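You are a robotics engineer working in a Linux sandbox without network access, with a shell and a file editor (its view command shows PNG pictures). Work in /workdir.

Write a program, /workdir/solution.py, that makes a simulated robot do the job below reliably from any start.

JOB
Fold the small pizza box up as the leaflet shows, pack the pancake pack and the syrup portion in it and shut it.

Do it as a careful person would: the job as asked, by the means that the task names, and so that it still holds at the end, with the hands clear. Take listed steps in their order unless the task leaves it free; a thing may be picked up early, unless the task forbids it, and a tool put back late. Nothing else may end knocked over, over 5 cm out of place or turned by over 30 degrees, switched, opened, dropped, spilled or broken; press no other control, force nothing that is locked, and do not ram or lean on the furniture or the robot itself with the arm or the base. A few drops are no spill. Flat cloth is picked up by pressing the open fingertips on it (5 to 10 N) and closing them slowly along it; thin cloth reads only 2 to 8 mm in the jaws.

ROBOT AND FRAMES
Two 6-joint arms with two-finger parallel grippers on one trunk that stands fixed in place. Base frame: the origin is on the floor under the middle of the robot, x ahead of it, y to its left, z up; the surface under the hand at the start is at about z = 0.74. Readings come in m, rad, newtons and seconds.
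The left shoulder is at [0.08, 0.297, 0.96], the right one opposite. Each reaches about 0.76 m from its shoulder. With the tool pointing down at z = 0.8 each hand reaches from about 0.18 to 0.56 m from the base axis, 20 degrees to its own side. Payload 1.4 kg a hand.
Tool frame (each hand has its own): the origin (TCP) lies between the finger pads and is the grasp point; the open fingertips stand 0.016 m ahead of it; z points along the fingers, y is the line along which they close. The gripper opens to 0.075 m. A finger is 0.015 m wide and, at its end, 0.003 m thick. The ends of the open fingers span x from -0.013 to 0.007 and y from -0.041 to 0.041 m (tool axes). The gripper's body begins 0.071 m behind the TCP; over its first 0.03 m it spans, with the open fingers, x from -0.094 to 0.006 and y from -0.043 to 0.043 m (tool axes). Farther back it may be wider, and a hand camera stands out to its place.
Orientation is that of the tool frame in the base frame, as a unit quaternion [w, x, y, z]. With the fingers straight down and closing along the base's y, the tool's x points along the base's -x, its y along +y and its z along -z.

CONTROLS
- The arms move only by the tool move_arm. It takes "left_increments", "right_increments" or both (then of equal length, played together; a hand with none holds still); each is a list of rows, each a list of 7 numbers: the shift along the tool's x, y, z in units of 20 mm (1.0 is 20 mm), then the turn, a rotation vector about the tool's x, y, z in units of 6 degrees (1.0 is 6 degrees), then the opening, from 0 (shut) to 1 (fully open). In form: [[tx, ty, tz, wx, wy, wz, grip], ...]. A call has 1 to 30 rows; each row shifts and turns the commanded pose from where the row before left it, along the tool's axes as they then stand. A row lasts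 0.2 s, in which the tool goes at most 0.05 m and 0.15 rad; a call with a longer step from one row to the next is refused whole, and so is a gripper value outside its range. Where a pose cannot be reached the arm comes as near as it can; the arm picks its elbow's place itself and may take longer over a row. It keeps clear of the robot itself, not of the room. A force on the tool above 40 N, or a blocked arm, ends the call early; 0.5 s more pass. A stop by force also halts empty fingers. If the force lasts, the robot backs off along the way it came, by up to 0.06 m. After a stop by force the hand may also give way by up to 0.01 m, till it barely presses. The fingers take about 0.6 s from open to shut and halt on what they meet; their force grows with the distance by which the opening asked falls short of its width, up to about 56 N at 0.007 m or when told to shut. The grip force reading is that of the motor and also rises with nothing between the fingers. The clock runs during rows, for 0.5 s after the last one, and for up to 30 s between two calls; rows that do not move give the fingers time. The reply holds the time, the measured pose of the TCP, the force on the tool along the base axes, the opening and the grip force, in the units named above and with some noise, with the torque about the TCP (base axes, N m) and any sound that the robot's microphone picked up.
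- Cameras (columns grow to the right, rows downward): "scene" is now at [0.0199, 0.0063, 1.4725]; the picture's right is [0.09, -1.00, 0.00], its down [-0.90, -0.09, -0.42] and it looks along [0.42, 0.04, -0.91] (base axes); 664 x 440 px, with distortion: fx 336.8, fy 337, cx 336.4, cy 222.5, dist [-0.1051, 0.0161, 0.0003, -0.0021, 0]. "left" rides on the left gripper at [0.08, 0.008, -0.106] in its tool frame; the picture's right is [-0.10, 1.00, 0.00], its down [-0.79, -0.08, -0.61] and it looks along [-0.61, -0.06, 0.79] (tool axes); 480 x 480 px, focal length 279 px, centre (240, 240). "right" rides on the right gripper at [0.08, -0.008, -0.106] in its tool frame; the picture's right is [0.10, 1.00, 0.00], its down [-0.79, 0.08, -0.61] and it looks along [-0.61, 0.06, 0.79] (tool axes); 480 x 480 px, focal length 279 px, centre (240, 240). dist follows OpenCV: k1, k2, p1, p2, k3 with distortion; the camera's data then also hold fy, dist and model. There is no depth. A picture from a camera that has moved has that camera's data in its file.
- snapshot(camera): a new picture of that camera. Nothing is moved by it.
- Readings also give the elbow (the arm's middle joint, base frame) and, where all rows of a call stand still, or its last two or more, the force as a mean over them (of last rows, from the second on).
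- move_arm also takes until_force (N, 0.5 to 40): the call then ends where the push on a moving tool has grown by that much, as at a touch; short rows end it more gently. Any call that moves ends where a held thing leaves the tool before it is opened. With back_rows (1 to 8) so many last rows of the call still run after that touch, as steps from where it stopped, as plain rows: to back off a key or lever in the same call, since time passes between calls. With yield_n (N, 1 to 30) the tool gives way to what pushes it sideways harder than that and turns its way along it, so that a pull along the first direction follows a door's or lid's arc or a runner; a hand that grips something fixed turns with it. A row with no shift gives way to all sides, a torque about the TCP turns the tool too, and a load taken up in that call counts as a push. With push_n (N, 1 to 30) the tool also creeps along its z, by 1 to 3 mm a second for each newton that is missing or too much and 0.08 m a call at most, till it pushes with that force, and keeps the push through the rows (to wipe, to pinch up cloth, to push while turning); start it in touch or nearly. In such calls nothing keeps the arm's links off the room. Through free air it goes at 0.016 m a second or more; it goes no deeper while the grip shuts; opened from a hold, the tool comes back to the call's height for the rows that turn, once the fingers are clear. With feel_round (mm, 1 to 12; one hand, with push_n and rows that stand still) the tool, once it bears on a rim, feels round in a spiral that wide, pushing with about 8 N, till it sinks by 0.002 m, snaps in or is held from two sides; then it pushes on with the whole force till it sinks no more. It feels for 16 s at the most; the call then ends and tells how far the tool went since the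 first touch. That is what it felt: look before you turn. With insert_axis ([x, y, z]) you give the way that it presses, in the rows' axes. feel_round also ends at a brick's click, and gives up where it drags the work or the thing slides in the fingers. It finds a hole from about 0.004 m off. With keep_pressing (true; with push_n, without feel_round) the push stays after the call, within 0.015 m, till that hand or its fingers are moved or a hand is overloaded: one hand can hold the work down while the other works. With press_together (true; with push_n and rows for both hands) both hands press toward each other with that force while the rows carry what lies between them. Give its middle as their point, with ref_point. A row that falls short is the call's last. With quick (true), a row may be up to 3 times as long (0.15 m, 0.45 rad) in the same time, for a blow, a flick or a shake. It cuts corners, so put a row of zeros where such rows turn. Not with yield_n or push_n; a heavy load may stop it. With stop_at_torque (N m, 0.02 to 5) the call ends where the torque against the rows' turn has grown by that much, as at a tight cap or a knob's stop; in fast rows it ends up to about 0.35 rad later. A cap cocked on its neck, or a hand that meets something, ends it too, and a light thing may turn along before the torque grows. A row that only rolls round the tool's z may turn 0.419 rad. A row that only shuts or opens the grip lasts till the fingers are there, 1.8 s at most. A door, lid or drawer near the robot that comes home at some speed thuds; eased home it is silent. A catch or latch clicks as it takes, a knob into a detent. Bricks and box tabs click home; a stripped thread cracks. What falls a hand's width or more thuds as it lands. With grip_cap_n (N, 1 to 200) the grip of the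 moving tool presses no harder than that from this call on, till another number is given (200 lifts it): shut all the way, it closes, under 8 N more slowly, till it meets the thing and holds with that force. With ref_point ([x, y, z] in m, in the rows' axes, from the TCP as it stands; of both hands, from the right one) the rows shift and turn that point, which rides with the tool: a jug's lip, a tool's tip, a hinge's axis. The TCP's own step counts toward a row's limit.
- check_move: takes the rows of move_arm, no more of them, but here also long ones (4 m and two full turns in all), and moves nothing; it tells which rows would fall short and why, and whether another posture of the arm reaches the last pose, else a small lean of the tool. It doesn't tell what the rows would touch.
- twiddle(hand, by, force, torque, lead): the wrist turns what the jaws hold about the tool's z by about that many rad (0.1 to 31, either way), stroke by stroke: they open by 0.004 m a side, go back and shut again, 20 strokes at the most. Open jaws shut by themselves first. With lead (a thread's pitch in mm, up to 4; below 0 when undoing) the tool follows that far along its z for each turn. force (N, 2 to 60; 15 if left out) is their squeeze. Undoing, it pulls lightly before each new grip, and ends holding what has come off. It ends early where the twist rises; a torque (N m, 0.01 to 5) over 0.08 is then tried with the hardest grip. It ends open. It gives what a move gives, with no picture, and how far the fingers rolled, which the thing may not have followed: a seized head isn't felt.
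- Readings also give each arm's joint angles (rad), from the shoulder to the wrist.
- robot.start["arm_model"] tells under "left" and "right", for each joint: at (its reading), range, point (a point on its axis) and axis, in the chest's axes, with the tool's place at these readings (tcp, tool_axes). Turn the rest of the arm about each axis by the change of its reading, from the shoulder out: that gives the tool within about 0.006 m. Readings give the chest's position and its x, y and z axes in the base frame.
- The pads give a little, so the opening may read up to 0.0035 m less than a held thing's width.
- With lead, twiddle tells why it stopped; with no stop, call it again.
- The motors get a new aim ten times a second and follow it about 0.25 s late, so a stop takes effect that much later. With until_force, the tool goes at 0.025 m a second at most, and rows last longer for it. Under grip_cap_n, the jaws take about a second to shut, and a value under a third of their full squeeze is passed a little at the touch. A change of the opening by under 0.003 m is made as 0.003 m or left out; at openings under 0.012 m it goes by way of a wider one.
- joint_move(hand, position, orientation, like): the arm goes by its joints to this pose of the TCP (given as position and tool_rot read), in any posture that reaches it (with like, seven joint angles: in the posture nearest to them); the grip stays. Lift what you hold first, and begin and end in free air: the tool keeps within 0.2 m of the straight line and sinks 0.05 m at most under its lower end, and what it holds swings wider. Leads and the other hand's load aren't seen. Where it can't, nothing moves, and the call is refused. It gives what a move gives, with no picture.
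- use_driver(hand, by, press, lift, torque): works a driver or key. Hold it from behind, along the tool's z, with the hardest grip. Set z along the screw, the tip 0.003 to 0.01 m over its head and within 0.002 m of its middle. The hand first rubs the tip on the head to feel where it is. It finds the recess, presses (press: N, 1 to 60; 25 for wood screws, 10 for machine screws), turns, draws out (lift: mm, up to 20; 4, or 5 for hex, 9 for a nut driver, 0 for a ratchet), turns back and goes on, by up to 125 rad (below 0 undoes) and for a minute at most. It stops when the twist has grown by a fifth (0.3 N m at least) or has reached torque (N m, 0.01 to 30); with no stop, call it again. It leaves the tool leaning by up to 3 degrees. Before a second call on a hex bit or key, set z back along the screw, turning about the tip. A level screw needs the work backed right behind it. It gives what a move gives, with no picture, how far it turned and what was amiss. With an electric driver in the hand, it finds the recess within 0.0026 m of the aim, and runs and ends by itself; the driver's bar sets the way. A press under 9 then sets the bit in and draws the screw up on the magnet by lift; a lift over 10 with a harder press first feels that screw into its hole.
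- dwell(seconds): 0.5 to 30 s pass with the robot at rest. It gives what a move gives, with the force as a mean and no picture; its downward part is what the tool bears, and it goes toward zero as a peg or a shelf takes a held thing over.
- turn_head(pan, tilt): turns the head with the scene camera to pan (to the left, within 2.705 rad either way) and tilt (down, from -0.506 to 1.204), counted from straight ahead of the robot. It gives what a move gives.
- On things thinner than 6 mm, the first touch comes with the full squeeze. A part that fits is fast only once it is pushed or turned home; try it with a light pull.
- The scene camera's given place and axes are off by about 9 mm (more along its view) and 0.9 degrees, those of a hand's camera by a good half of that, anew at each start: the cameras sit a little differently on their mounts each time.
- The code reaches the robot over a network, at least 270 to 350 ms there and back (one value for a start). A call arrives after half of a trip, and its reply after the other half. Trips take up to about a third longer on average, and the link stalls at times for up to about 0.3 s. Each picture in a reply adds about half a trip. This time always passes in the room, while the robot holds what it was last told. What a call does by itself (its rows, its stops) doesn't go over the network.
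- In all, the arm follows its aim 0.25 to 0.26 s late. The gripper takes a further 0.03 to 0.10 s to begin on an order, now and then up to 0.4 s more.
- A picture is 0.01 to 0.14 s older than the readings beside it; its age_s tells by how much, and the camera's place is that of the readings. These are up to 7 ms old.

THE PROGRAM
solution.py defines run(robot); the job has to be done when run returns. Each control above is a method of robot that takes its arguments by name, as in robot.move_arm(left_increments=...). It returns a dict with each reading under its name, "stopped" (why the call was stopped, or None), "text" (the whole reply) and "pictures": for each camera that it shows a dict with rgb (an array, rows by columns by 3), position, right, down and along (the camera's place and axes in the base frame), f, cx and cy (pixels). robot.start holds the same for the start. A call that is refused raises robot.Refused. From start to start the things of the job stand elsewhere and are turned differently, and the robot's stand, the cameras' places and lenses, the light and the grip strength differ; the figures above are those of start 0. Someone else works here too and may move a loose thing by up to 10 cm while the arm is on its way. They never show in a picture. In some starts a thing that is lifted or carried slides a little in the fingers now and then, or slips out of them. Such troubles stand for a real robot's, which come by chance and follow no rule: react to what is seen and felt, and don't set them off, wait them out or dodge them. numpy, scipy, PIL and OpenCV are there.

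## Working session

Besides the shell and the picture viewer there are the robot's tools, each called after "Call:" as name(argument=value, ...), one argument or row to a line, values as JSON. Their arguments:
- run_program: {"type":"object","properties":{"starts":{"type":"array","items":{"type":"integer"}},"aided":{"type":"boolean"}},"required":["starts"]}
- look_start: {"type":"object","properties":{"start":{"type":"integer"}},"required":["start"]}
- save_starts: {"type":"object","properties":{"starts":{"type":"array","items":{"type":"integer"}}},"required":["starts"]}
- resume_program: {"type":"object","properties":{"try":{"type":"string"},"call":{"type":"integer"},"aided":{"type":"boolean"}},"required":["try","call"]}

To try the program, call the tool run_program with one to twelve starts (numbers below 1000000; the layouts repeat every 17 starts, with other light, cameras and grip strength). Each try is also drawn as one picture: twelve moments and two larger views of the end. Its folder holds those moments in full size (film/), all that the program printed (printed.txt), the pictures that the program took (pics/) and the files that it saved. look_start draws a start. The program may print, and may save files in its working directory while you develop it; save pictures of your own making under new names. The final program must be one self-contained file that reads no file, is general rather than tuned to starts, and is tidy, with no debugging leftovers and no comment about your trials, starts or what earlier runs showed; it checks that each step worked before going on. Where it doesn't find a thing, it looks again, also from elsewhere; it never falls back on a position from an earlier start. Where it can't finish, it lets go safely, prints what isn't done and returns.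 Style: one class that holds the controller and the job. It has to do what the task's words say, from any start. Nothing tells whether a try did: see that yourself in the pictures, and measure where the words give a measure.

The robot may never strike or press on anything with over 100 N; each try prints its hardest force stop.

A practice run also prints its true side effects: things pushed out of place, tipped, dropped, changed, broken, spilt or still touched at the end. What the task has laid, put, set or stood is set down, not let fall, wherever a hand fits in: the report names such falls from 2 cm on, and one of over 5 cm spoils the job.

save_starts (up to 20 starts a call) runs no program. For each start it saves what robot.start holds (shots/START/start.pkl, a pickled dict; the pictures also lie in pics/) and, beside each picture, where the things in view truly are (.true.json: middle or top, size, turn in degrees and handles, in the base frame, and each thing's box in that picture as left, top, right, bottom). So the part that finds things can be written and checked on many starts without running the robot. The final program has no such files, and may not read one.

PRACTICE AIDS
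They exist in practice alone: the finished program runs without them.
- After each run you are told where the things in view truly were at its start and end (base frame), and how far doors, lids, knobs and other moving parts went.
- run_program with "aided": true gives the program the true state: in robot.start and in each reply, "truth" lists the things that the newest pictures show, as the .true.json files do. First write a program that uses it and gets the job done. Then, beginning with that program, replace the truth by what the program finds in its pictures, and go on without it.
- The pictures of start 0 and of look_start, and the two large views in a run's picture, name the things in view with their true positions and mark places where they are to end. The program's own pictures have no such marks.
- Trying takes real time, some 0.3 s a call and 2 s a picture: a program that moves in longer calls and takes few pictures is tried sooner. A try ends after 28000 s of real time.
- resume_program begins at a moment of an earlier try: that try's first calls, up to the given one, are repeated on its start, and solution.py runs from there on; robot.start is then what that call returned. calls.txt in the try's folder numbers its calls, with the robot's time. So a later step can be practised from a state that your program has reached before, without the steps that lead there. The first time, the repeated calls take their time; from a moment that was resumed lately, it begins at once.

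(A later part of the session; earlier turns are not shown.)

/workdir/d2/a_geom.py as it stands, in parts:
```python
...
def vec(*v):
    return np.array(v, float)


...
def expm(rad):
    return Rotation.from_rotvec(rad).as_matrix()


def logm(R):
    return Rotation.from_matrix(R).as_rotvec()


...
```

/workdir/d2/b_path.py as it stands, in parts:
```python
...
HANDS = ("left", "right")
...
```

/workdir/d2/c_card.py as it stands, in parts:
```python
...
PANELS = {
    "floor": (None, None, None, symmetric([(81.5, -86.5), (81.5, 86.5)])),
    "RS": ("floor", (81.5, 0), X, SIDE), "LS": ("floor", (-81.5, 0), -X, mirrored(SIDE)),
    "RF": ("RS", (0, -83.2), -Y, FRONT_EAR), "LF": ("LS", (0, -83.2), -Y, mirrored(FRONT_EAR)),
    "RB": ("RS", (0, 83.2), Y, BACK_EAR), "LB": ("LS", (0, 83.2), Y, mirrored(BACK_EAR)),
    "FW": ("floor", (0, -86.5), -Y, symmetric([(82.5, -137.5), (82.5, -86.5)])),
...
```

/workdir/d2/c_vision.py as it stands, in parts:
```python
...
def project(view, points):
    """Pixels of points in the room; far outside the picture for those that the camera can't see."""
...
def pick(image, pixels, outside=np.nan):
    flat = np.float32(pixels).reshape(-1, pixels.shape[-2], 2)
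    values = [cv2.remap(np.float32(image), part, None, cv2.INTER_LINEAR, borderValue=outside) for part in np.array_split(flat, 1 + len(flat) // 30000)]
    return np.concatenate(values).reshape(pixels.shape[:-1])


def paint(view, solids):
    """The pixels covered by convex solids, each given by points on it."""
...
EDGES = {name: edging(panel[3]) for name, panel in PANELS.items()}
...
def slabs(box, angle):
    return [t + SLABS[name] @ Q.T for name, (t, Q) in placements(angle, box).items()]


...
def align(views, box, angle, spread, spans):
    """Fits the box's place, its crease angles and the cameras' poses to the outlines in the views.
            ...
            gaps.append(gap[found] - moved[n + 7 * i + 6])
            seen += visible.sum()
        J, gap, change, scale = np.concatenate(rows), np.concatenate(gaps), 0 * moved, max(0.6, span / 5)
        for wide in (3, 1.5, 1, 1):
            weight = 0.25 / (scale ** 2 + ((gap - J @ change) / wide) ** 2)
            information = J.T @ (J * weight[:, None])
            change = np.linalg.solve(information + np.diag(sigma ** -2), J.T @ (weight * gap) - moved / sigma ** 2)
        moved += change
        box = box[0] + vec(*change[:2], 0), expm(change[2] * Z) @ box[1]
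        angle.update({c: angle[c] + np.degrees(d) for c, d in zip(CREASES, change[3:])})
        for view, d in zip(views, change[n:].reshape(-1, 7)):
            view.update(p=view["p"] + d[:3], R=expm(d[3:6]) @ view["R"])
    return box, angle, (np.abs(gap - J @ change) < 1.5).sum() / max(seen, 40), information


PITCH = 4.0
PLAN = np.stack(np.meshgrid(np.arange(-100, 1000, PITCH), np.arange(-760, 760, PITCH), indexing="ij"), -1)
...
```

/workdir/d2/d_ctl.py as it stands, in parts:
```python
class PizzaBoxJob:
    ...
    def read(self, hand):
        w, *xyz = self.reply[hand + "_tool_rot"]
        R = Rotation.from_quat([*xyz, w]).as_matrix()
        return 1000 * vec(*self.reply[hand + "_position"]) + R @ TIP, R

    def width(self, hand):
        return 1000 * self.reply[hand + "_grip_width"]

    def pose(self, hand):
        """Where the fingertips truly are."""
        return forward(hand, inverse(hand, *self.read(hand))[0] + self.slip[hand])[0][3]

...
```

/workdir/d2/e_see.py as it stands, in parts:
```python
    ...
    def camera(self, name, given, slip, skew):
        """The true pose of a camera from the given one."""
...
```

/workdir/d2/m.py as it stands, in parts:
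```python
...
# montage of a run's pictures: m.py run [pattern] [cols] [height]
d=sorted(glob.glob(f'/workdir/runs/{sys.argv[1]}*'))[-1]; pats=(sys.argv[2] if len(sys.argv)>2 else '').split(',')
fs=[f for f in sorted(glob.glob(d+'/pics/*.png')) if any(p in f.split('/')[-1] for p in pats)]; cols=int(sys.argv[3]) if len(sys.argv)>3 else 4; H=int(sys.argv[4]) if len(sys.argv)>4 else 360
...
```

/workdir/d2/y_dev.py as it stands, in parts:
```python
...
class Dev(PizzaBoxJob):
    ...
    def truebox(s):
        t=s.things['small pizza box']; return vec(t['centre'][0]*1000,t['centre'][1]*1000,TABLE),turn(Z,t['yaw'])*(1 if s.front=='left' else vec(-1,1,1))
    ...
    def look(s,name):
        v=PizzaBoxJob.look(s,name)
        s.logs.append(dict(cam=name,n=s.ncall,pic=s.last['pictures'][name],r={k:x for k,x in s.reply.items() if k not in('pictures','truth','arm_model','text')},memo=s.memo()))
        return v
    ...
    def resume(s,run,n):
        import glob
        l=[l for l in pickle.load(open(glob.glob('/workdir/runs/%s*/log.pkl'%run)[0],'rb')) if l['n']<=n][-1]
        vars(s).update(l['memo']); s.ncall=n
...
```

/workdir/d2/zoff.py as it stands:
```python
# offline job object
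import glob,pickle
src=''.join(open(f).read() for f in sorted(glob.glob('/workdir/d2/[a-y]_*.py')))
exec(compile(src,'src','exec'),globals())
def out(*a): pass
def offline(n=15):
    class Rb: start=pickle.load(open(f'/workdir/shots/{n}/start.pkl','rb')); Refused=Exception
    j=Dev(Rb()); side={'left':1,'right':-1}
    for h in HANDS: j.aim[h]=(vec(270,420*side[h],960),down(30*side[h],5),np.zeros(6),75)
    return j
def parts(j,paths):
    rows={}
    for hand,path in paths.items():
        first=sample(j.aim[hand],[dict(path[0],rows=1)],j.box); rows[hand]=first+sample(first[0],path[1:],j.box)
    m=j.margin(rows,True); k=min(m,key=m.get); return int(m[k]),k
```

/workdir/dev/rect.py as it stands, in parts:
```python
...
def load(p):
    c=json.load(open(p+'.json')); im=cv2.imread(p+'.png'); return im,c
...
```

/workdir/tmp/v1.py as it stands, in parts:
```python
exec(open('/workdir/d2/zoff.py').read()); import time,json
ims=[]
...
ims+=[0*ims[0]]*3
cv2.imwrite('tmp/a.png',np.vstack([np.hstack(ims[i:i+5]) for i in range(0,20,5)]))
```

Call:
run_program(
  starts=[15,2,11],
  aided=true,
)

```text
start 15: the program ran to its end; ended at 90 s after 45 calls; force stops 0; side effects: none; picture: runs/078_start15/film.png
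truly, at the start (base frame, m): small pizza box middle [0.366, 0.077, 0.741], turned -177.0 degrees; pancake pack middle [0.451, 0.386, 0.751], turned 76.0 degrees; small pizza box inside top [0.366, 0.075, 0.743], turned -177.0 degrees; syrup portion middle [0.339, -0.407, 0.749], turned 131.0 degrees; small pizza box lid flap middle [0.384, -0.244, 0.741], turned to 0.0 degrees (shut 90.0, open 0.0); small pizza box right lid wing middle [0.282, -0.151, 0.741], turned to 0.0 degrees (shut 90.0, open 0.0); small pizza box inner wall middle [0.356, 0.246, 0.741], turned to -0.0 degrees (shut 90.0, open 0.0); small pizza box wall top middle [0.358, 0.218, 0.741], turned to -0.0 degrees (shut 90.0, open 0.0); small pizza box lid middle [0.378, -0.142, 0.741], turned to 0.0 degrees (shut 90.0, open 0.0); small pizza box right front ear middle [0.252, 0.183, 0.741], turned to -0.0 degrees (shut 90.0, open 0.0); small pizza box front wall middle [0.359, 0.189, 0.741], turned to -0.0 degrees (shut 90.0, open 0.0); small pizza box left lid wing middle [0.475, -0.14, 0.741], turned to 0.0 degrees (shut 90.0, open 0.0)
truly, at the end (base frame, m): small pizza box middle [0.366, 0.077, 0.741], turned -177.0 degrees; pancake pack middle [0.451, 0.386, 0.751], turned 76.0 degrees; small pizza box inside top [0.366, 0.075, 0.743], turned -177.0 degrees; syrup portion middle [0.339, -0.407, 0.749], turned 131.0 degrees; small pizza box inner wall middle [0.356, 0.246, 0.741], turned to -0.0 degrees (shut 90.0, open 0.0); small pizza box wall top middle [0.358, 0.218, 0.741], turned to -0.0 degrees (shut 90.0, open 0.0); small pizza box lid flap middle [0.384, -0.244, 0.741], turned to 0.0 degrees (shut 90.0, open 0.0); small pizza box right front ear middle [0.252, 0.183, 0.741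], turned to -0.0 degrees (shut 90.0, open 0.0); small pizza box front wall middle [0.359, 0.189, 0.741], turned to -0.0 degrees (shut 90.0, open 0.0); small pizza box right lid wing middle [0.282, -0.151, 0.741], turned to 0.0 degrees (shut 90.0, open 0.0); small pizza box left front ear middle [0.466, 0.195, 0.741], turned to -0.0 degrees (shut 90.0, open 0.0); small pizza box lid middle [0.378, -0.142, 0.741], turned to 0.0 degrees (shut 90.0, open 0.0); small pizza box right side middle [0.259, 0.071, 0.741], turned to -0.0 degrees (shut 90.0, open 0.0); small pizza box left lid wing middle [0.475, -0.14, 0.741], turned to 0.0 degrees (shut 90.0, open 0.0)
truly, parts that move: small pizza box lid flap turns from 90 (shut) to 0 (open) degrees: 0 at the start, 0 to 0 on the way, 0 at the end; small pizza box right lid wing turns from 90 (shut) to 0 (open) degrees: 0 at the start, 0 to 0 on the way, 0 at the end; small pizza box inner wall turns from 90 (shut) to 0 (open) degrees: -0 at the start, -0 to -0 on the way, -0 at the end; small pizza box wall top turns from 90 (shut) to 0 (open) degrees: -0 at the start, -0 to -0 on the way, -0 at the end; small pizza box lid turns from 90 (shut) to 0 (open) degrees: 0 at the start, 0 to 0 on the way, 0 at the end; small pizza box right front ear turns from 90 (shut) to 0 (open) degrees: -0 at the start, -0 to -0 on the way, -0 at the end; small pizza box front wall turns from 90 (shut) to 0 (open) degrees: -0 at the start, -0 to -0 on the way, -0 at the end; small pizza box left lid wing turns from 90 (shut) to 0 (open) degrees: 0 at the start, 0 to 0 on the way, 0 at the end

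start 2: the program ran to its end; ended at 83 s after 39 calls; force stops 0; side effects: none; picture: runs/078_start2/film.png
truly, at the start (base frame, m): small pizza box middle [0.497, 0.111, 0.741], turned -168.0 degrees; pancake pack middle [0.481, 0.466, 0.751], turned -114.0 degrees; small pizza box inside top [0.497, 0.109, 0.743], turned -168.0 degrees; syrup portion middle [0.405, -0.284, 0.749], turned -136.0 degrees; small pizza box right front ear middle [0.369, 0.199, 0.741], turned to -0.0 degrees (shut 90.0, open 0.0); small pizza box wall top middle [0.468, 0.249, 0.741], turned to -0.0 degrees (shut 90.0, open 0.0); small pizza box inner wall middle [0.462, 0.277, 0.741], turned to -0.0 degrees (shut 90.0, open 0.0); small pizza box front wall middle [0.474, 0.221, 0.741], turned to -0.0 degrees (shut 90.0, open 0.0); small pizza box right side middle [0.392, 0.089, 0.741], turned to -0.0 degrees (shut 90.0, open 0.0); small pizza box left front ear middle [0.579, 0.243, 0.741], turned to -0.0 degrees (shut 90.0, open 0.0); small pizza box right back ear middle [0.415, -0.02, 0.741], turned to 0.0 degrees (shut 90.0, open 0.0); small pizza box left side middle [0.602, 0.132, 0.741], turned to -0.0 degrees (shut 90.0, open 0.0); small pizza box back wall middle [0.519, 0.001, 0.741], turned to -0.0 degrees (shut 90.0, open 0.0); small pizza box lid flap middle [0.562, -0.204, 0.741], turned to 0.0 degrees (shut 90.0, open 0.0); small pizza box right lid wing middle [0.447, -0.127, 0.741], turned to 0.0 degrees (shut 90.0, open 0.0); small pizza box left back ear middle [0.624, 0.023, 0.741], turned to 0.0 degrees (shut 90.0, open 0.0)
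truly, at the end (base frame, m): small pizza box middle [0.497, 0.111, 0.741], turned -168.0 degrees; pancake pack middle [0.481, 0.466, 0.751], turned -114.0 degrees; small pizza box inside top [0.497, 0.109, 0.743], turned -168.0 degrees; syrup portion middle [0.405, -0.284, 0.749], turned -136.0 degrees; small pizza box inner wall middle [0.462, 0.277, 0.741], turned to -0.0 degrees (shut 90.0, open 0.0); small pizza box right front ear middle [0.369, 0.199, 0.741], turned to -0.0 degrees (shut 90.0, open 0.0); small pizza box wall top middle [0.468, 0.249, 0.741], turned to -0.0 degrees (shut 90.0, open 0.0); small pizza box front wall middle [0.474, 0.221, 0.741], turned to -0.0 degrees (shut 90.0, open 0.0); small pizza box right lid wing middle [0.447, -0.127, 0.741], turned to 0.0 degrees (shut 90.0, open 0.0); small pizza box right side middle [0.392, 0.089, 0.741], turned to -0.0 degrees (shut 90.0, open 0.0); small pizza box left front ear middle [0.579, 0.243, 0.741], turned to -0.0 degrees (shut 90.0, open 0.0); small pizza box lid flap middle [0.562, -0.204, 0.741], turned to 0.0 degrees (shut 90.0, open 0.0)
truly, parts that move: small pizza box right front ear turns from 90 (shut) to 0 (open) degrees: -0 at the start, -0 to -0 on the way, -0 at the end; small pizza box wall top turns from 90 (shut) to 0 (open) degrees: -0 at the start, -0 to -0 on the way, -0 at the end; small pizza box inner wall turns from 90 (shut) to 0 (open) degrees: -0 at the start, -0 to -0 on the way, -0 at the end; small pizza box front wall turns from 90 (shut) to 0 (open) degrees: -0 at the start, -0 to -0 on the way, -0 at the end; small pizza box right side turns from 90 (shut) to 0 (open) degrees: -0 at the start, -0 to -0 on the way, -0 at the end; small pizza box left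 front ear turns from 90 (shut) to 0 (open) degrees: -0 at the start, -0 to -0 on the way, -0 at the end; small pizza box right back ear turns from 90 (shut) to 0 (open) degrees: 0 at the start, 0 to 0 on the way, 0 at the end; small pizza box left side turns from 90 (shut) to 0 (open) degrees: -0 at the start, -0 to -0 on the way, -0 at the end

start 11: the program ran to its end; ended at 89 s after 43 calls; force stops 0; side effects: none; picture: runs/078_start11/film.png
truly, at the start (base frame, m): small pizza box middle [0.362, -0.01, 0.741], turned 14.0 degrees; pancake pack middle [0.491, 0.346, 0.751], turned 150.0 degrees; small pizza box inside top [0.361, -0.008, 0.743], turned 14.0 degrees; syrup portion middle [0.427, -0.378, 0.749], turned 17.0 degrees; small pizza box inner wall middle [0.404, -0.174, 0.741], turned to -0.0 degrees (shut 90.0, open 0.0); small pizza box lid middle [0.307, 0.202, 0.741], turned to 0.0 degrees (shut 90.0, open 0.0); small pizza box wall top middle [0.397, -0.147, 0.741], turned to -0.0 degrees (shut 90.0, open 0.0); small pizza box right lid wing middle [0.4, 0.23, 0.741], turned to 0.0 degrees (shut 90.0, open 0.0); small pizza box left front ear middle [0.286, -0.145, 0.741], turned to -0.0 degrees (shut 90.0, open 0.0); small pizza box front wall middle [0.39, -0.119, 0.741], turned to -0.0 degrees (shut 90.0, open 0.0); small pizza box back wall middle [0.334, 0.099, 0.741], turned to -0.0 degrees (shut 90.0, open 0.0); small pizza box right back ear middle [0.438, 0.125, 0.741], turned to 0.0 degrees (shut 90.0, open 0.0); small pizza box left lid wing middle [0.213, 0.182, 0.741], turned to 0.0 degrees (shut 90.0, open 0.0); small pizza box lid flap middle [0.282, 0.302, 0.741], turned to 0.0 degrees (shut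 90.0, open 0.0); small pizza box left back ear middle [0.23, 0.072, 0.741], turned to 0.0 degrees (shut 90.0, open 0.0); small pizza box right front ear middle [0.493, -0.092, 0.741], turned to -0.0 degrees (shut 90.0, open 0.0)
truly, at the end (base frame, m): small pizza box middle [0.362, -0.01, 0.741], turned 14.0 degrees; pancake pack middle [0.491, 0.346, 0.751], turned 150.0 degrees; small pizza box inside top [0.361, -0.008, 0.743], turned 14.0 degrees; syrup portion middle [0.427, -0.378, 0.749], turned 17.0 degrees; small pizza box lid flap middle [0.282, 0.302, 0.741], turned to 0.0 degrees (shut 90.0, open 0.0); small pizza box lid middle [0.307, 0.202, 0.741], turned to 0.0 degrees (shut 90.0, open 0.0); small pizza box right lid wing middle [0.4, 0.23, 0.741], turned to 0.0 degrees (shut 90.0, open 0.0); small pizza box left lid wing middle [0.213, 0.182, 0.741], turned to 0.0 degrees (shut 90.0, open 0.0); small pizza box left front ear middle [0.286, -0.145, 0.741], turned to -0.0 degrees (shut 90.0, open 0.0); small pizza box inner wall middle [0.404, -0.174, 0.741], turned to -0.0 degrees (shut 90.0, open 0.0); small pizza box wall top middle [0.397, -0.147, 0.741], turned to -0.0 degrees (shut 90.0, open 0.0); small pizza box front wall middle [0.39, -0.119, 0.741], turned to -0.0 degrees (shut 90.0, open 0.0); small pizza box back wall middle [0.334, 0.099, 0.741], turned to -0.0 degrees (shut 90.0, open 0.0); small pizza box right back ear middle [0.438, 0.125, 0.741], turned to 0.0 degrees (shut 90.0, open 0.0); small pizza box left back ear middle [0.23, 0.072, 0.741], turned to 0.0 degrees (shut 90.0, open 0.0); small pizza box left side middle [0.258, -0.037, 0.741], turned to -0.0 degrees (shut 90.0, open 0.0)
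truly, parts that move: small pizza box inner wall turns from 90 (shut) to 0 (open) degrees: -0 at the start, -0 to -0 on the way, -0 at the end; small pizza box lid turns from 90 (shut) to 0 (open) degrees: 0 at the start, 0 to 0 on the way, 0 at the end; small pizza box wall top turns from 90 (shut) to 0 (open) degrees: -0 at the start, -0 to -0 on the way, -0 at the end; small pizza box right lid wing turns from 90 (shut) to 0 (open) degrees: 0 at the start, 0 to 0 on the way, 0 at the end; small pizza box left front ear turns from 90 (shut) to 0 (open) degrees: -0 at the start, -0 to -0 on the way, -0 at the end; small pizza box front wall turns from 90 (shut) to 0 (open) degrees: -0 at the start, -0 to -0 on the way, -0 at the end; small pizza box back wall turns from 90 (shut) to 0 (open) degrees: -0 at the start, -0 to -0 on the way, -0 at the end; small pizza box right back ear turns from 90 (shut) to 0 (open) degrees: 0 at the start, 0 to 0 on the way, 0 at the end
```

```bash
cd /workdir; cat runs/078*/out.txt | cut -c1-400; cat > tmp/v2.py <<'E'
exec(open('/workdir/d2/zoff.py').read()); import sys
d=glob.glob(f'/workdir/runs/{sys.argv[1]}')[0]; L=[l for l in pickle.load(open(d+'/log.pkl','rb')) if 'cam' in l]
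ims=[]
for l in L[1:-3:2]:
    j,v=replay(l); im=v['rgb'][...,::-1].copy()
    cs,_=cv2.findContours(v['hidden'],0,1); cv2.drawContours(im,cs,-1,(0,0,255),1)
    cs,_=cv2.findContours(paint(v,slabs(j.box,j.angle)),0,1); cv2.drawContours(im,cs,-1,(0,255,0),1)
    ims.append(cv2.resize(im,(360,360),interpolation=cv2.INTER_AREA))
ims+=[0*ims[0]]*8
cv2.imwrite('tmp/a.png',np.vstack([np.hstack(ims[i:i+4]) for i in range(0,8,4)]))
E
cat >> d2/zoff.py <<'E'
def replay(l,j=None):
    "the job as it stood at a logged look, and that view"
    keep=j is not None
    j=j or offline(15)
    if not keep: vars(j).update(pickle.loads(pickle.dumps(l['memo'])))
    j.reply=l['r']
    class Rb:
        def snapshot(_,camera): return dict(pictures={camera:l['pic']})
    j.robot=Rb(); return j,PizzaBoxJob.look(j,l['cam'])
E
python3 tmp/v2.py 078_start2
```

```text
box[362 -10] y14  [365 -3 740] [210 0 740] [654 -64 869] ['stopped', 'text', 'taken', 'truth', 'pictures']
left 9
right 8
box[362 -10] y14 
END robot 87 s, real 45 s, cpu 9 s, calls 43
box[366 77] y-177  [373 70 740] [218 0 740] [724 38 869] ['stopped', 'text', 'taken', 'truth', 'pictures']
left 9
right 9
box[366 77] y-177 
END robot 88 s, real 46 s, cpu 9 s, calls 45
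box[497 111] y-168  [491 117 740] [258 0 740] [750 149 869] ['stopped', 'text', 'taken', 'truth', 'pictures']
left 8
right 7
box[497 111] y-168 
END robot 81 s, real 39 s, cpu 9 s, calls 39
```

View /workdir/tmp/a.png

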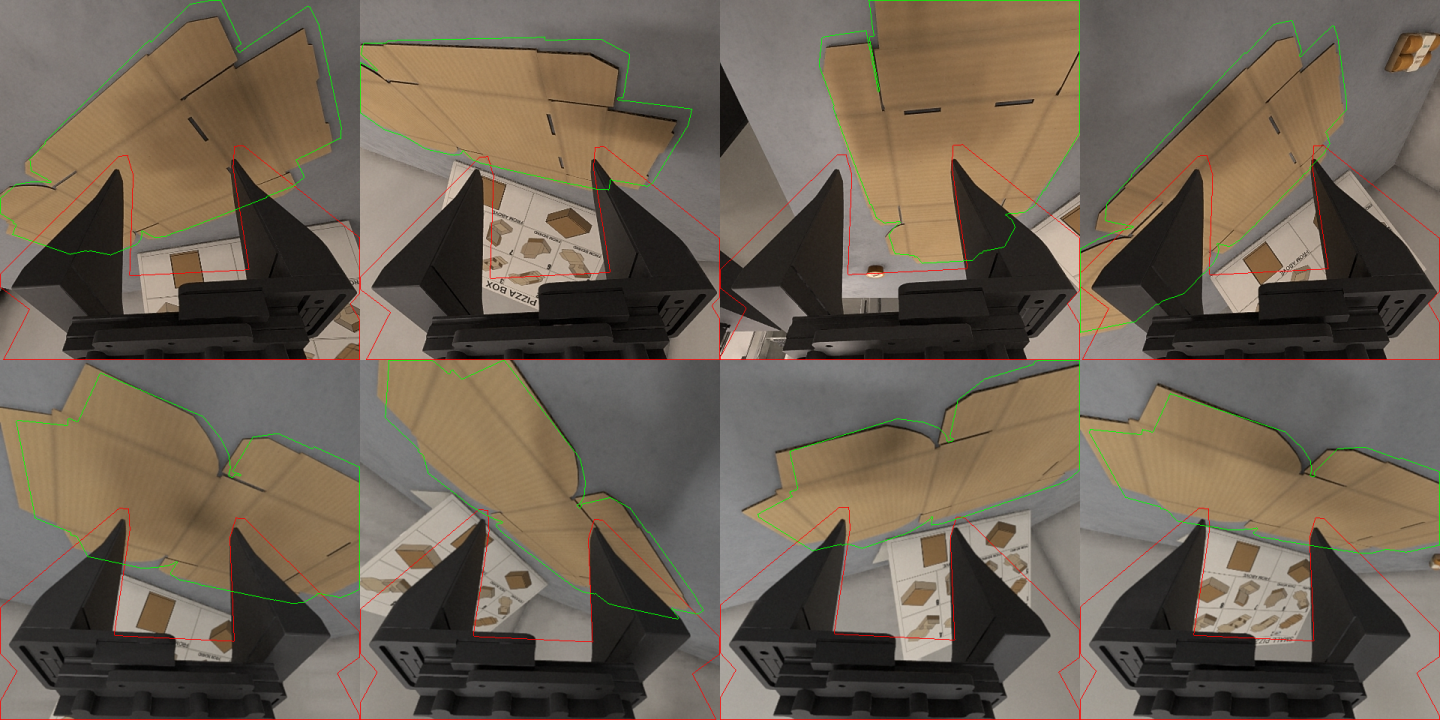

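```bash
cd /workdir/d2; python3 - <<'E'
s=open('c_vision.py').read()
s=s.replace('''PITCH = 4.0''','''def swivel(view, box):
    """Turns a roughly known camera till the flat blank is brown just inside its outline and grey just outside."""
    points, out = (np.concatenate(part) for part in zip(*EDGES.values()))
    free = np.array([all(cv2.pointPolygonTest(np.float32(panel[3]), p[:2], False) < 0 for panel in PANELS.values()) for p in points + 9 * out])
    local = (box[0] + np.stack([points - 9 * out, points + 9 * out])[:, free] @ box[1].T - view["p"]) @ view["R"]
    turns = expm(np.radians(list(itertools.product(np.arange(-13.5, 14, 1.5), np.arange(-13.5, 14, 1.5), np.arange(-9, 10, 3)))))
    inner, outer = (pick(view["brown"], project(dict(view, p=0, R=np.eye(3)), rim @ turns), 0) for rim in local)
    view["R"] = view["R"] @ turns[(inner - outer).sum(1).argmax()]


PITCH = 4.0''')
s=s.replace('''        box = box[0] + vec(*change[:2], 0)''','''        box = box[0] + vec(*change[:2], 0)''')
open('c_vision.py','w').write(s)
E
cat >> e_see.py <<'E'

    def calibrate(self, views):
        """Finds the joints' slip and the cameras' skew that explain where each view saw the flat blank from."""
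        names = ("scene", *HANDS)
        prior = np.r_[[6, 6, 9], [0.011] * 3, ([3.5] * 3 + [0.006] * 3) * 2, [0.03, 0.03, 0.03, 0.07, 0.07, 0.07] * 2, 30, 30, 0.1]

        def unpack(x):
            x = x * prior
            return dict(zip(names, x[:18].reshape(3, 6))), dict(zip(HANDS, x[18:30].reshape(2, 6))), vec(*x[30:32], 0), expm(x[32] * Z)

        def predicted(view, skew, slip, shift, spin):
            p, R = self.camera(view["name"], view["given"], slip.get(view["name"]), skew[view["name"]])
            return self.box[0] + (p - self.box[0] - shift) @ spin, spin.T @ R

        def misfits(x):
            model, errors = unpack(x), []
            for view, weight in sightings:
                p, R = predicted(view, *model)
                error = weight @ np.r_[p - view["p"], logm(R @ view["R"].T)]
                errors.append(error / (1 + error @ error / 25) ** 0.25)
            return np.concatenate(errors + [x])

        x = np.zeros(len(prior))
        for spans in ((20, 14, 10, 7, 5, 3, 2), (7, 5, 3, 2, 2)):
            sightings = []
            for view in views:
                view["p"], view["R"] = predicted(view, *unpack(x))
                if not x.any() and view["name"] != "scene":
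                    swivel(view, self.box)
                *_, share, information = align([view], self.box, self.angle, {view["name"]: (25, 8)}, spans[-5 if view["name"] == "scene" else 0:])
                doubt = np.linalg.inv(information[-7:, -7:] + np.diag(vec(*[100] * 3, *[1] * 3, 0.4) ** -2))[:6, :6]
                if share > 0.6:
                    sightings.append((view, np.linalg.cholesky(np.linalg.inv(doubt + np.diag(vec(*[0.6] * 3, *[0.002] * 3) ** 2))).T))
            x = least_squares(misfits, x, max_nfev=15).x
        self.debug = misfits(x), sightings, unpack(x)
        self.skew, self.slip, shift, spin = unpack(x)
        self.box = self.box[0] + shift, spin @ self.box[1]
        for hand in HANDS:
            self.aim[hand] = (*self.pose(hand), *self.aim[hand][2:])
E
cd ..; cat > tmp/v3.py <<'E'
exec(open('/workdir/d2/zoff.py').read()); import sys
np.set_printoptions(precision=1)
ims=[]
for d in sorted(glob.glob(f'/workdir/runs/{sys.argv[1]}')):
    L=[l for l in pickle.load(open(d+'/log.pkl','rb')) if 'cam' in l]
    j,_=replay(L[-3]); views=[replay(l)[1] for l in L[:-3]]; t=time.time()
    j.calibrate(views); e,S,_=j.debug; T=j.truebox()
    print(d[-8:],'%.1fs'%(time.time()-t),len(views),len(S),'box err',j.box[0][:2]-T[0][:2],'%.2f'%np.degrees(logm(j.box[1]@T[1].T))[2],'chi',np.linalg.norm(e[:-33].reshape(-1,6),axis=1))
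    for h in HANDS: print('   ',h,np.degrees(j.slip[h]),j.skew[h][:3],np.degrees(j.skew[h][3:]),end='')
    print(' scene',j.skew['scene'][:3],np.degrees(j.skew['scene'][3:]))
    for l in L[-2:]:
        _,v=replay(l,j); h=l['cam']; p,R=j.pose(h); w=j.width(h)
        for sg in (1,-1):
            P=project(v,np.array([p+R@vec(x,sg*(w/2+y),0) for x,y in((-5,0),(5,0),(5,3),(-5,3))])); c=np.int32(P.mean(0))
            im=cv2.resize(v['rgb'][c[1]-20:c[1]+20,c[0]-20:c[0]+20,::-1],None,fx=6,fy=6,interpolation=cv2.INTER_CUBIC)
            cv2.polylines(im,[np.int32((P-c+20.5)*6)],True,(0,0,255),1); ims.append(im)
cv2.imwrite('tmp/a.png',np.vstack([np.hstack(ims[i:i+4]) for i in range(0,len(ims),4)]))
E
python3 tmp/v3.py '078*'
```

```text
_start11 9.8s 18 18 box err [-7.2  2.9] 0.47 chi [1.  1.4 2.3 2.6 2.5 0.8 2.4 2.8 3.3 2.  1.5 2.4 2.7 0.9 2.1 2.  3.9 1.5]
    left [-0.8  0.1  1.   0.1  3.6 -1.9] [-7.2  2.8 -7.6] [0.2 0.  0.2]    right [ 0.4 -0.1  0.7  0.7 -1.6  1.2] [-1.7  1.4  4.5] [-0.7 -0.4 -0.3] scene [-0.1  8.   6.5] [-0.4  0.3  0.6]
_start15 11.4s 19 19 box err [ 0.8 16. ] 3.15 chi [1.5 1.7 1.3 1.6 4.  2.1 3.1 3.5 3.5 2.3 1.4 1.7 2.  2.  1.3 1.1 1.9 2.7 1.4]
    left [ 4.  -0.3  1.9  0.1 -2.  -0.7] [-4.2 -1.3  8.8] [0.6 0.  0.1]    right [ 2.8 -0.9  0.8 -5.9 -0.7  2.8] [-0.1  1.6  5.4] [ 0.4 -0.1 -0. ] scene [-4.5  1.7  1.7] [-0.3 -1.7 -2.8]
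8_start2 10.6s 16 16 box err [3.7 3.5] 0.49 chi [0.8 0.9 2.  1.5 2.4 1.7 1.7 3.5 1.  0.8 1.9 1.7 1.4 1.9 1.7 1.5]
    left [ 1.1 -0.3  0.9 -1.6 -0.9 -0.9] [ 0.9 -4.8  1.8] [0.1 0.5 0.4]    right [ 1.  -0.3  0.3 -2.5 -0.3 -2.4] [-0.3 -5.7 -1.7] [-0.2  0.2  0.1] scene [ 2.3 -2.3  9.6] [ 0.3 -0.3  0.1]
```

View /workdir/tmp/a.png

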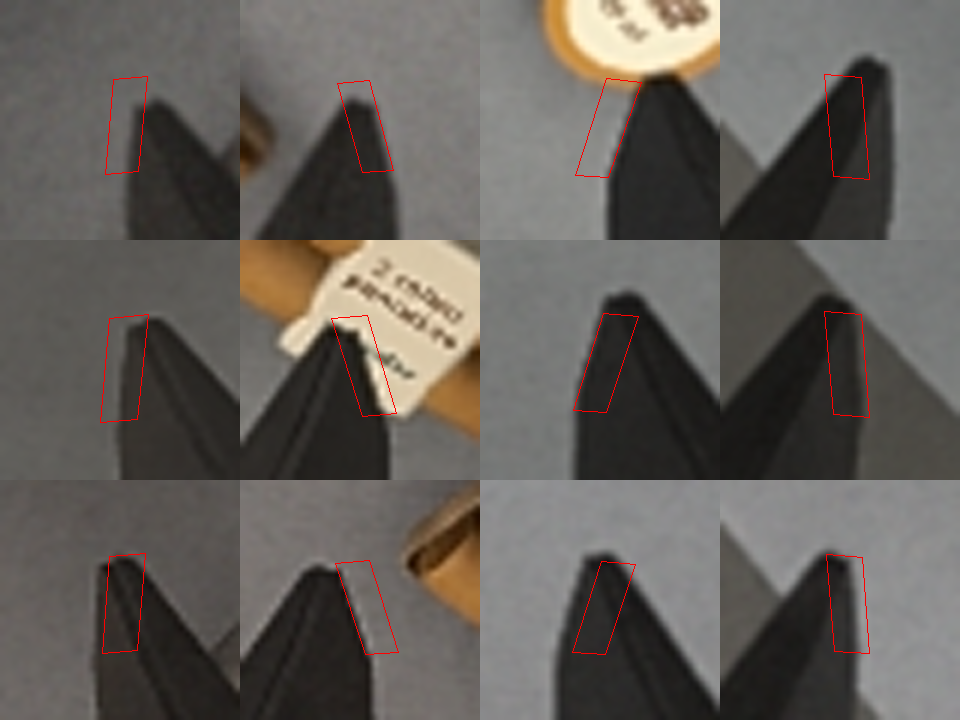

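Call:
run_program(
  starts=[0,1,3,4,5,6,7,8,9,10,13,16],
  aided=true,
)

```text
start 0: the program ran to its end; ended at 90 s after 43 calls; force stops 0; side effects: none; picture: runs/079_start0/film.png
truly, at the start (base frame, m): small pizza box middle [0.381, 0.148, 0.741], turned -154.0 degrees; pancake pack middle [0.305, 0.461, 0.751], turned -123.0 degrees; small pizza box inside top [0.382, 0.147, 0.743], turned -154.0 degrees; syrup portion middle [0.256, -0.355, 0.749], turned -49.0 degrees; small pizza box wall top middle [0.319, 0.275, 0.741], turned to -0.0 degrees (shut 90.0, open 0.0); small pizza box front wall middle [0.332, 0.249, 0.741], turned to -0.0 degrees (shut 90.0, open 0.0); small pizza box inner wall middle [0.307, 0.301, 0.741], turned to -0.0 degrees (shut 90.0, open 0.0); small pizza box right front ear middle [0.236, 0.203, 0.741], turned to -0.0 degrees (shut 90.0, open 0.0); small pizza box left front ear middle [0.428, 0.296, 0.741], turned to -0.0 degrees (shut 90.0, open 0.0); small pizza box right side middle [0.285, 0.102, 0.741], turned to -0.0 degrees (shut 90.0, open 0.0); small pizza box left side middle [0.478, 0.195, 0.741], turned to -0.0 degrees (shut 90.0, open 0.0); small pizza box lid flap middle [0.521, -0.141, 0.741], turned to 0.0 degrees (shut 90.0, open 0.0); small pizza box back wall middle [0.43, 0.047, 0.741], turned to -0.0 degrees (shut 90.0, open 0.0); small pizza box right back ear middle [0.334, 0.001, 0.741], turned to 0.0 degrees (shut 90.0, open 0.0); small pizza box right lid wing middle [0.391, -0.094, 0.741], turned to 0.0 degrees (shut 90.0, open 0.0); small pizza box left back ear middle [0.526, 0.094, 0.741], turned to 0.0 degrees (shut 90.0, open 0.0)
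truly, at the end (base frame, m): small pizza box middle [0.381, 0.148, 0.741], turned -154.0 degrees; pancake pack middle [0.305, 0.461, 0.751], turned -123.0 degrees; small pizza box inside top [0.382, 0.147, 0.743], turned -154.0 degrees; syrup portion middle [0.256, -0.355, 0.749], turned -49.0 degrees; small pizza box inner wall middle [0.307, 0.301, 0.741], turned to -0.0 degrees (shut 90.0, open 0.0); small pizza box wall top middle [0.319, 0.275, 0.741], turned to -0.0 degrees (shut 90.0, open 0.0); small pizza box front wall middle [0.332, 0.249, 0.741], turned to -0.0 degrees (shut 90.0, open 0.0); small pizza box left front ear middle [0.428, 0.296, 0.741], turned to -0.0 degrees (shut 90.0, open 0.0); small pizza box right front ear middle [0.236, 0.203, 0.741], turned to -0.0 degrees (shut 90.0, open 0.0); small pizza box left side middle [0.478, 0.195, 0.741], turned to -0.0 degrees (shut 90.0, open 0.0); small pizza box right side middle [0.285, 0.102, 0.741], turned to -0.0 degrees (shut 90.0, open 0.0); small pizza box right lid wing middle [0.391, -0.094, 0.741], turned to 0.0 degrees (shut 90.0, open 0.0); small pizza box lid flap middle [0.521, -0.141, 0.741], turned to 0.0 degrees (shut 90.0, open 0.0)
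truly, parts that move: small pizza box wall top turns from 90 (shut) to 0 (open) degrees: -0 at the start, -0 to -0 on the way, -0 at the end; small pizza box front wall turns from 90 (shut) to 0 (open) degrees: -0 at the start, -0 to -0 on the way, -0 at the end; small pizza box inner wall turns from 90 (shut) to 0 (open) degrees: -0 at the start, -0 to -0 on the way, -0 at the end; small pizza box right front ear turns from 90 (shut) to 0 (open) degrees: -0 at the start, -0 to -0 on the way, -0 at the end; small pizza box left front ear turns from 90 (shut) to 0 (open) degrees: -0 at the start, -0 to -0 on the way, -0 at the end; small pizza box right side turns from 90 (shut) to 0 (open) degrees: -0 at the start, -0 to -0 on the way, -0 at the end; small pizza box left side turns from 90 (shut) to 0 (open) degrees: -0 at the start, -0 to -0 on the way, -0 at the end; small pizza box lid flap turns from 90 (shut) to 0 (open) degrees: 0 at the start, 0 to 0 on the way, 0 at the end

start 1: the program ran to its end; ended at 43 s after 20 calls; force stops 0; side effects: none; picture: runs/079_start1/film.png
truly, at the start (base frame, m): small pizza box middle [0.297, -0.009, 0.741], turned -164.0 degrees; pancake pack middle [0.425, 0.231, 0.751], turned 146.0 degrees; small pizza box inside top [0.297, -0.011, 0.743], turned -164.0 degrees; syrup portion middle [0.314, -0.401, 0.749], turned -133.0 degrees; small pizza box front wall middle [0.265, 0.099, 0.741], turned to -0.0 degrees (shut 90.0, open 0.0); small pizza box left front ear middle [0.368, 0.129, 0.741], turned to -0.0 degrees (shut 90.0, open 0.0); small pizza box wall top middle [0.257, 0.126, 0.741], turned to -0.0 degrees (shut 90.0, open 0.0); small pizza box left side middle [0.4, 0.021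, 0.741], turned to -0.0 degrees (shut 90.0, open 0.0); small pizza box inner wall middle [0.249, 0.154, 0.741], turned to 0.0 degrees (shut 90.0, open 0.0); small pizza box back wall middle [0.328, -0.117, 0.741], turned to -0.0 degrees (shut 90.0, open 0.0); small pizza box right back ear middle [0.225, -0.146, 0.741], turned to 0.0 degrees (shut 90.0, open 0.0); small pizza box lid middle [0.358, -0.22, 0.741], turned to 0.0 degrees (shut 90.0, open 0.0); small pizza box right lid wing middle [0.266, -0.25, 0.741], turned to 0.0 degrees (shut 90.0, open 0.0); small pizza box right side middle [0.194, -0.039, 0.741], turned to 0.0 degrees (shut 90.0, open 0.0); small pizza box left back ear middle [0.431, -0.087, 0.741], turned to 0.0 degrees (shut 90.0, open 0.0); small pizza box left lid wing middle [0.452, -0.196, 0.741], turned to 0.0 degrees (shut 90.0, open 0.0)
truly, at the end (base frame, m): small pizza box middle [0.297, -0.009, 0.741], turned -164.0 degrees; pancake pack middle [0.425, 0.231, 0.751], turned 146.0 degrees; syrup portion middle [0.314, -0.401, 0.749], turned -133.0 degrees; small pizza box right side middle [0.194, -0.039, 0.741], turned to 0.0 degrees (shut 90.0, open 0.0); small pizza box right back ear middle [0.225, -0.146, 0.741], turned to 0.0 degrees (shut 90.0, open 0.0); small pizza box back wall middle [0.328, -0.117, 0.741], turned to -0.0 degrees (shut 90.0, open 0.0); small pizza box right lid wing middle [0.266, -0.25, 0.741], turned to 0.0 degrees (shut 90.0, open 0.0); small pizza box front wall middle [0.265, 0.099, 0.741], turned to -0.0 degrees (shut 90.0, open 0.0); small pizza box lid middle [0.358, -0.22, 0.741], turned to 0.0 degrees (shut 90.0, open 0.0); small pizza box left side middle [0.4, 0.021, 0.741], turned to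 -0.0 degrees (shut 90.0, open 0.0); small pizza box left back ear middle [0.431, -0.087, 0.741], turned to 0.0 degrees (shut 90.0, open 0.0); small pizza box inner wall middle [0.249, 0.154, 0.741], turned to 0.0 degrees (shut 90.0, open 0.0); small pizza box left lid wing middle [0.452, -0.196, 0.741], turned to 0.0 degrees (shut 90.0, open 0.0); small pizza box left front ear middle [0.368, 0.129, 0.741], turned to -0.0 degrees (shut 90.0, open 0.0); small pizza box lid flap middle [0.386, -0.318, 0.741], turned to 0.0 degrees (shut 90.0, open 0.0); leaflet middle [0.634, 0.045, 0.873], turned -99.0 degrees
truly, parts that move: small pizza box front wall turns from 90 (shut) to 0 (open) degrees: -0 at the start, -0 to -0 on the way, -0 at the end; small pizza box left front ear turns from 90 (shut) to 0 (open) degrees: -0 at the start, -0 to -0 on the way, -0 at the end; small pizza box wall top turns from 90 (shut) to 0 (open) degrees: -0 at the start, -0 to -0 on the way, -0 at the end; small pizza box left side turns from 90 (shut) to 0 (open) degrees: -0 at the start, -0 to -0 on the way, -0 at the end; small pizza box inner wall turns from 90 (shut) to 0 (open) degrees: 0 at the start, 0 to 0 on the way, 0 at the end; small pizza box back wall turns from 90 (shut) to 0 (open) degrees: -0 at the start, -0 to -0 on the way, -0 at the end; small pizza box right back ear turns from 90 (shut) to 0 (open) degrees: 0 at the start, 0 to 0 on the way, 0 at the end; small pizza box lid turns from 90 (shut) to 0 (open) degrees: 0 at the start, 0 to 0 on the way, 0 at the end

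start 3: the program ran to its end; ended at 81 s after 37 calls; force stops 0; side effects: none; picture: runs/079_start3/film.png
truly, at the start (base frame, m): small pizza box middle [0.497, 0.045, 0.741], turned -149.0 degrees; pancake pack middle [0.475, 0.456, 0.751], turned 162.0 degrees; small pizza box inside top [0.498, 0.043, 0.743], turned -149.0 degrees; syrup portion middle [0.409, -0.278, 0.749], turned 78.0 degrees; small pizza box right side middle [0.405, -0.011, 0.741], turned to -0.0 degrees (shut 90.0, open 0.0); small pizza box right back ear middle [0.463, -0.106, 0.741], turned to 0.0 degrees (shut 90.0, open 0.0); small pizza box right front ear middle [0.347, 0.085, 0.741], turned to -0.0 degrees (shut 90.0, open 0.0); small pizza box right lid wing middle [0.529, -0.196, 0.741], turned to 0.0 degrees (shut 90.0, open 0.0); small pizza box back wall middle [0.555, -0.052, 0.741], turned to -0.0 degrees (shut 90.0, open 0.0); small pizza box front wall middle [0.439, 0.141, 0.741], turned to -0.0 degrees (shut 90.0, open 0.0); small pizza box wall top middle [0.424, 0.165, 0.741], turned to -0.0 degrees (shut 90.0, open 0.0); small pizza box lid middle [0.61, -0.143, 0.741], turned to 0.0 degrees (shut 90.0, open 0.0); small pizza box inner wall middle [0.409, 0.19, 0.741], turned to -0.0 degrees (shut 90.0, open 0.0); small pizza box left side middle [0.588, 0.1, 0.741], turned to -0.0 degrees (shut 90.0, open 0.0); small pizza box left back ear middle [0.646, 0.004, 0.741], turned to 0.0 degrees (shut 90.0, open 0.0); small pizza box left front ear middle [0.53, 0.196, 0.741], turned to -0.0 degrees (shut 90.0, open 0.0)
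truly, at the end (base frame, m): small pizza box middle [0.497, 0.045, 0.741], turned -149.0 degrees; pancake pack middle [0.475, 0.456, 0.751], turned 162.0 degrees; small pizza box inside top [0.498, 0.043, 0.743], turned -149.0 degrees; syrup portion middle [0.409, -0.278, 0.749], turned 78.0 degrees; small pizza box inner wall middle [0.409, 0.19, 0.741], turned to -0.0 degrees (shut 90.0, open 0.0); small pizza box wall top middle [0.424, 0.165, 0.741], turned to -0.0 degrees (shut 90.0, open 0.0); small pizza box front wall middle [0.439, 0.141, 0.741], turned to -0.0 degrees (shut 90.0, open 0.0); small pizza box right front ear middle [0.347, 0.085, 0.741], turned to -0.0 degrees (shut 90.0, open 0.0); small pizza box left front ear middle [0.53, 0.196, 0.741], turned to -0.0 degrees (shut 90.0, open 0.0); small pizza box right lid wing middle [0.529, -0.196, 0.741], turned to 0.0 degrees (shut 90.0, open 0.0); small pizza box right back ear middle [0.463, -0.106, 0.741], turned to 0.0 degrees (shut 90.0, open 0.0)
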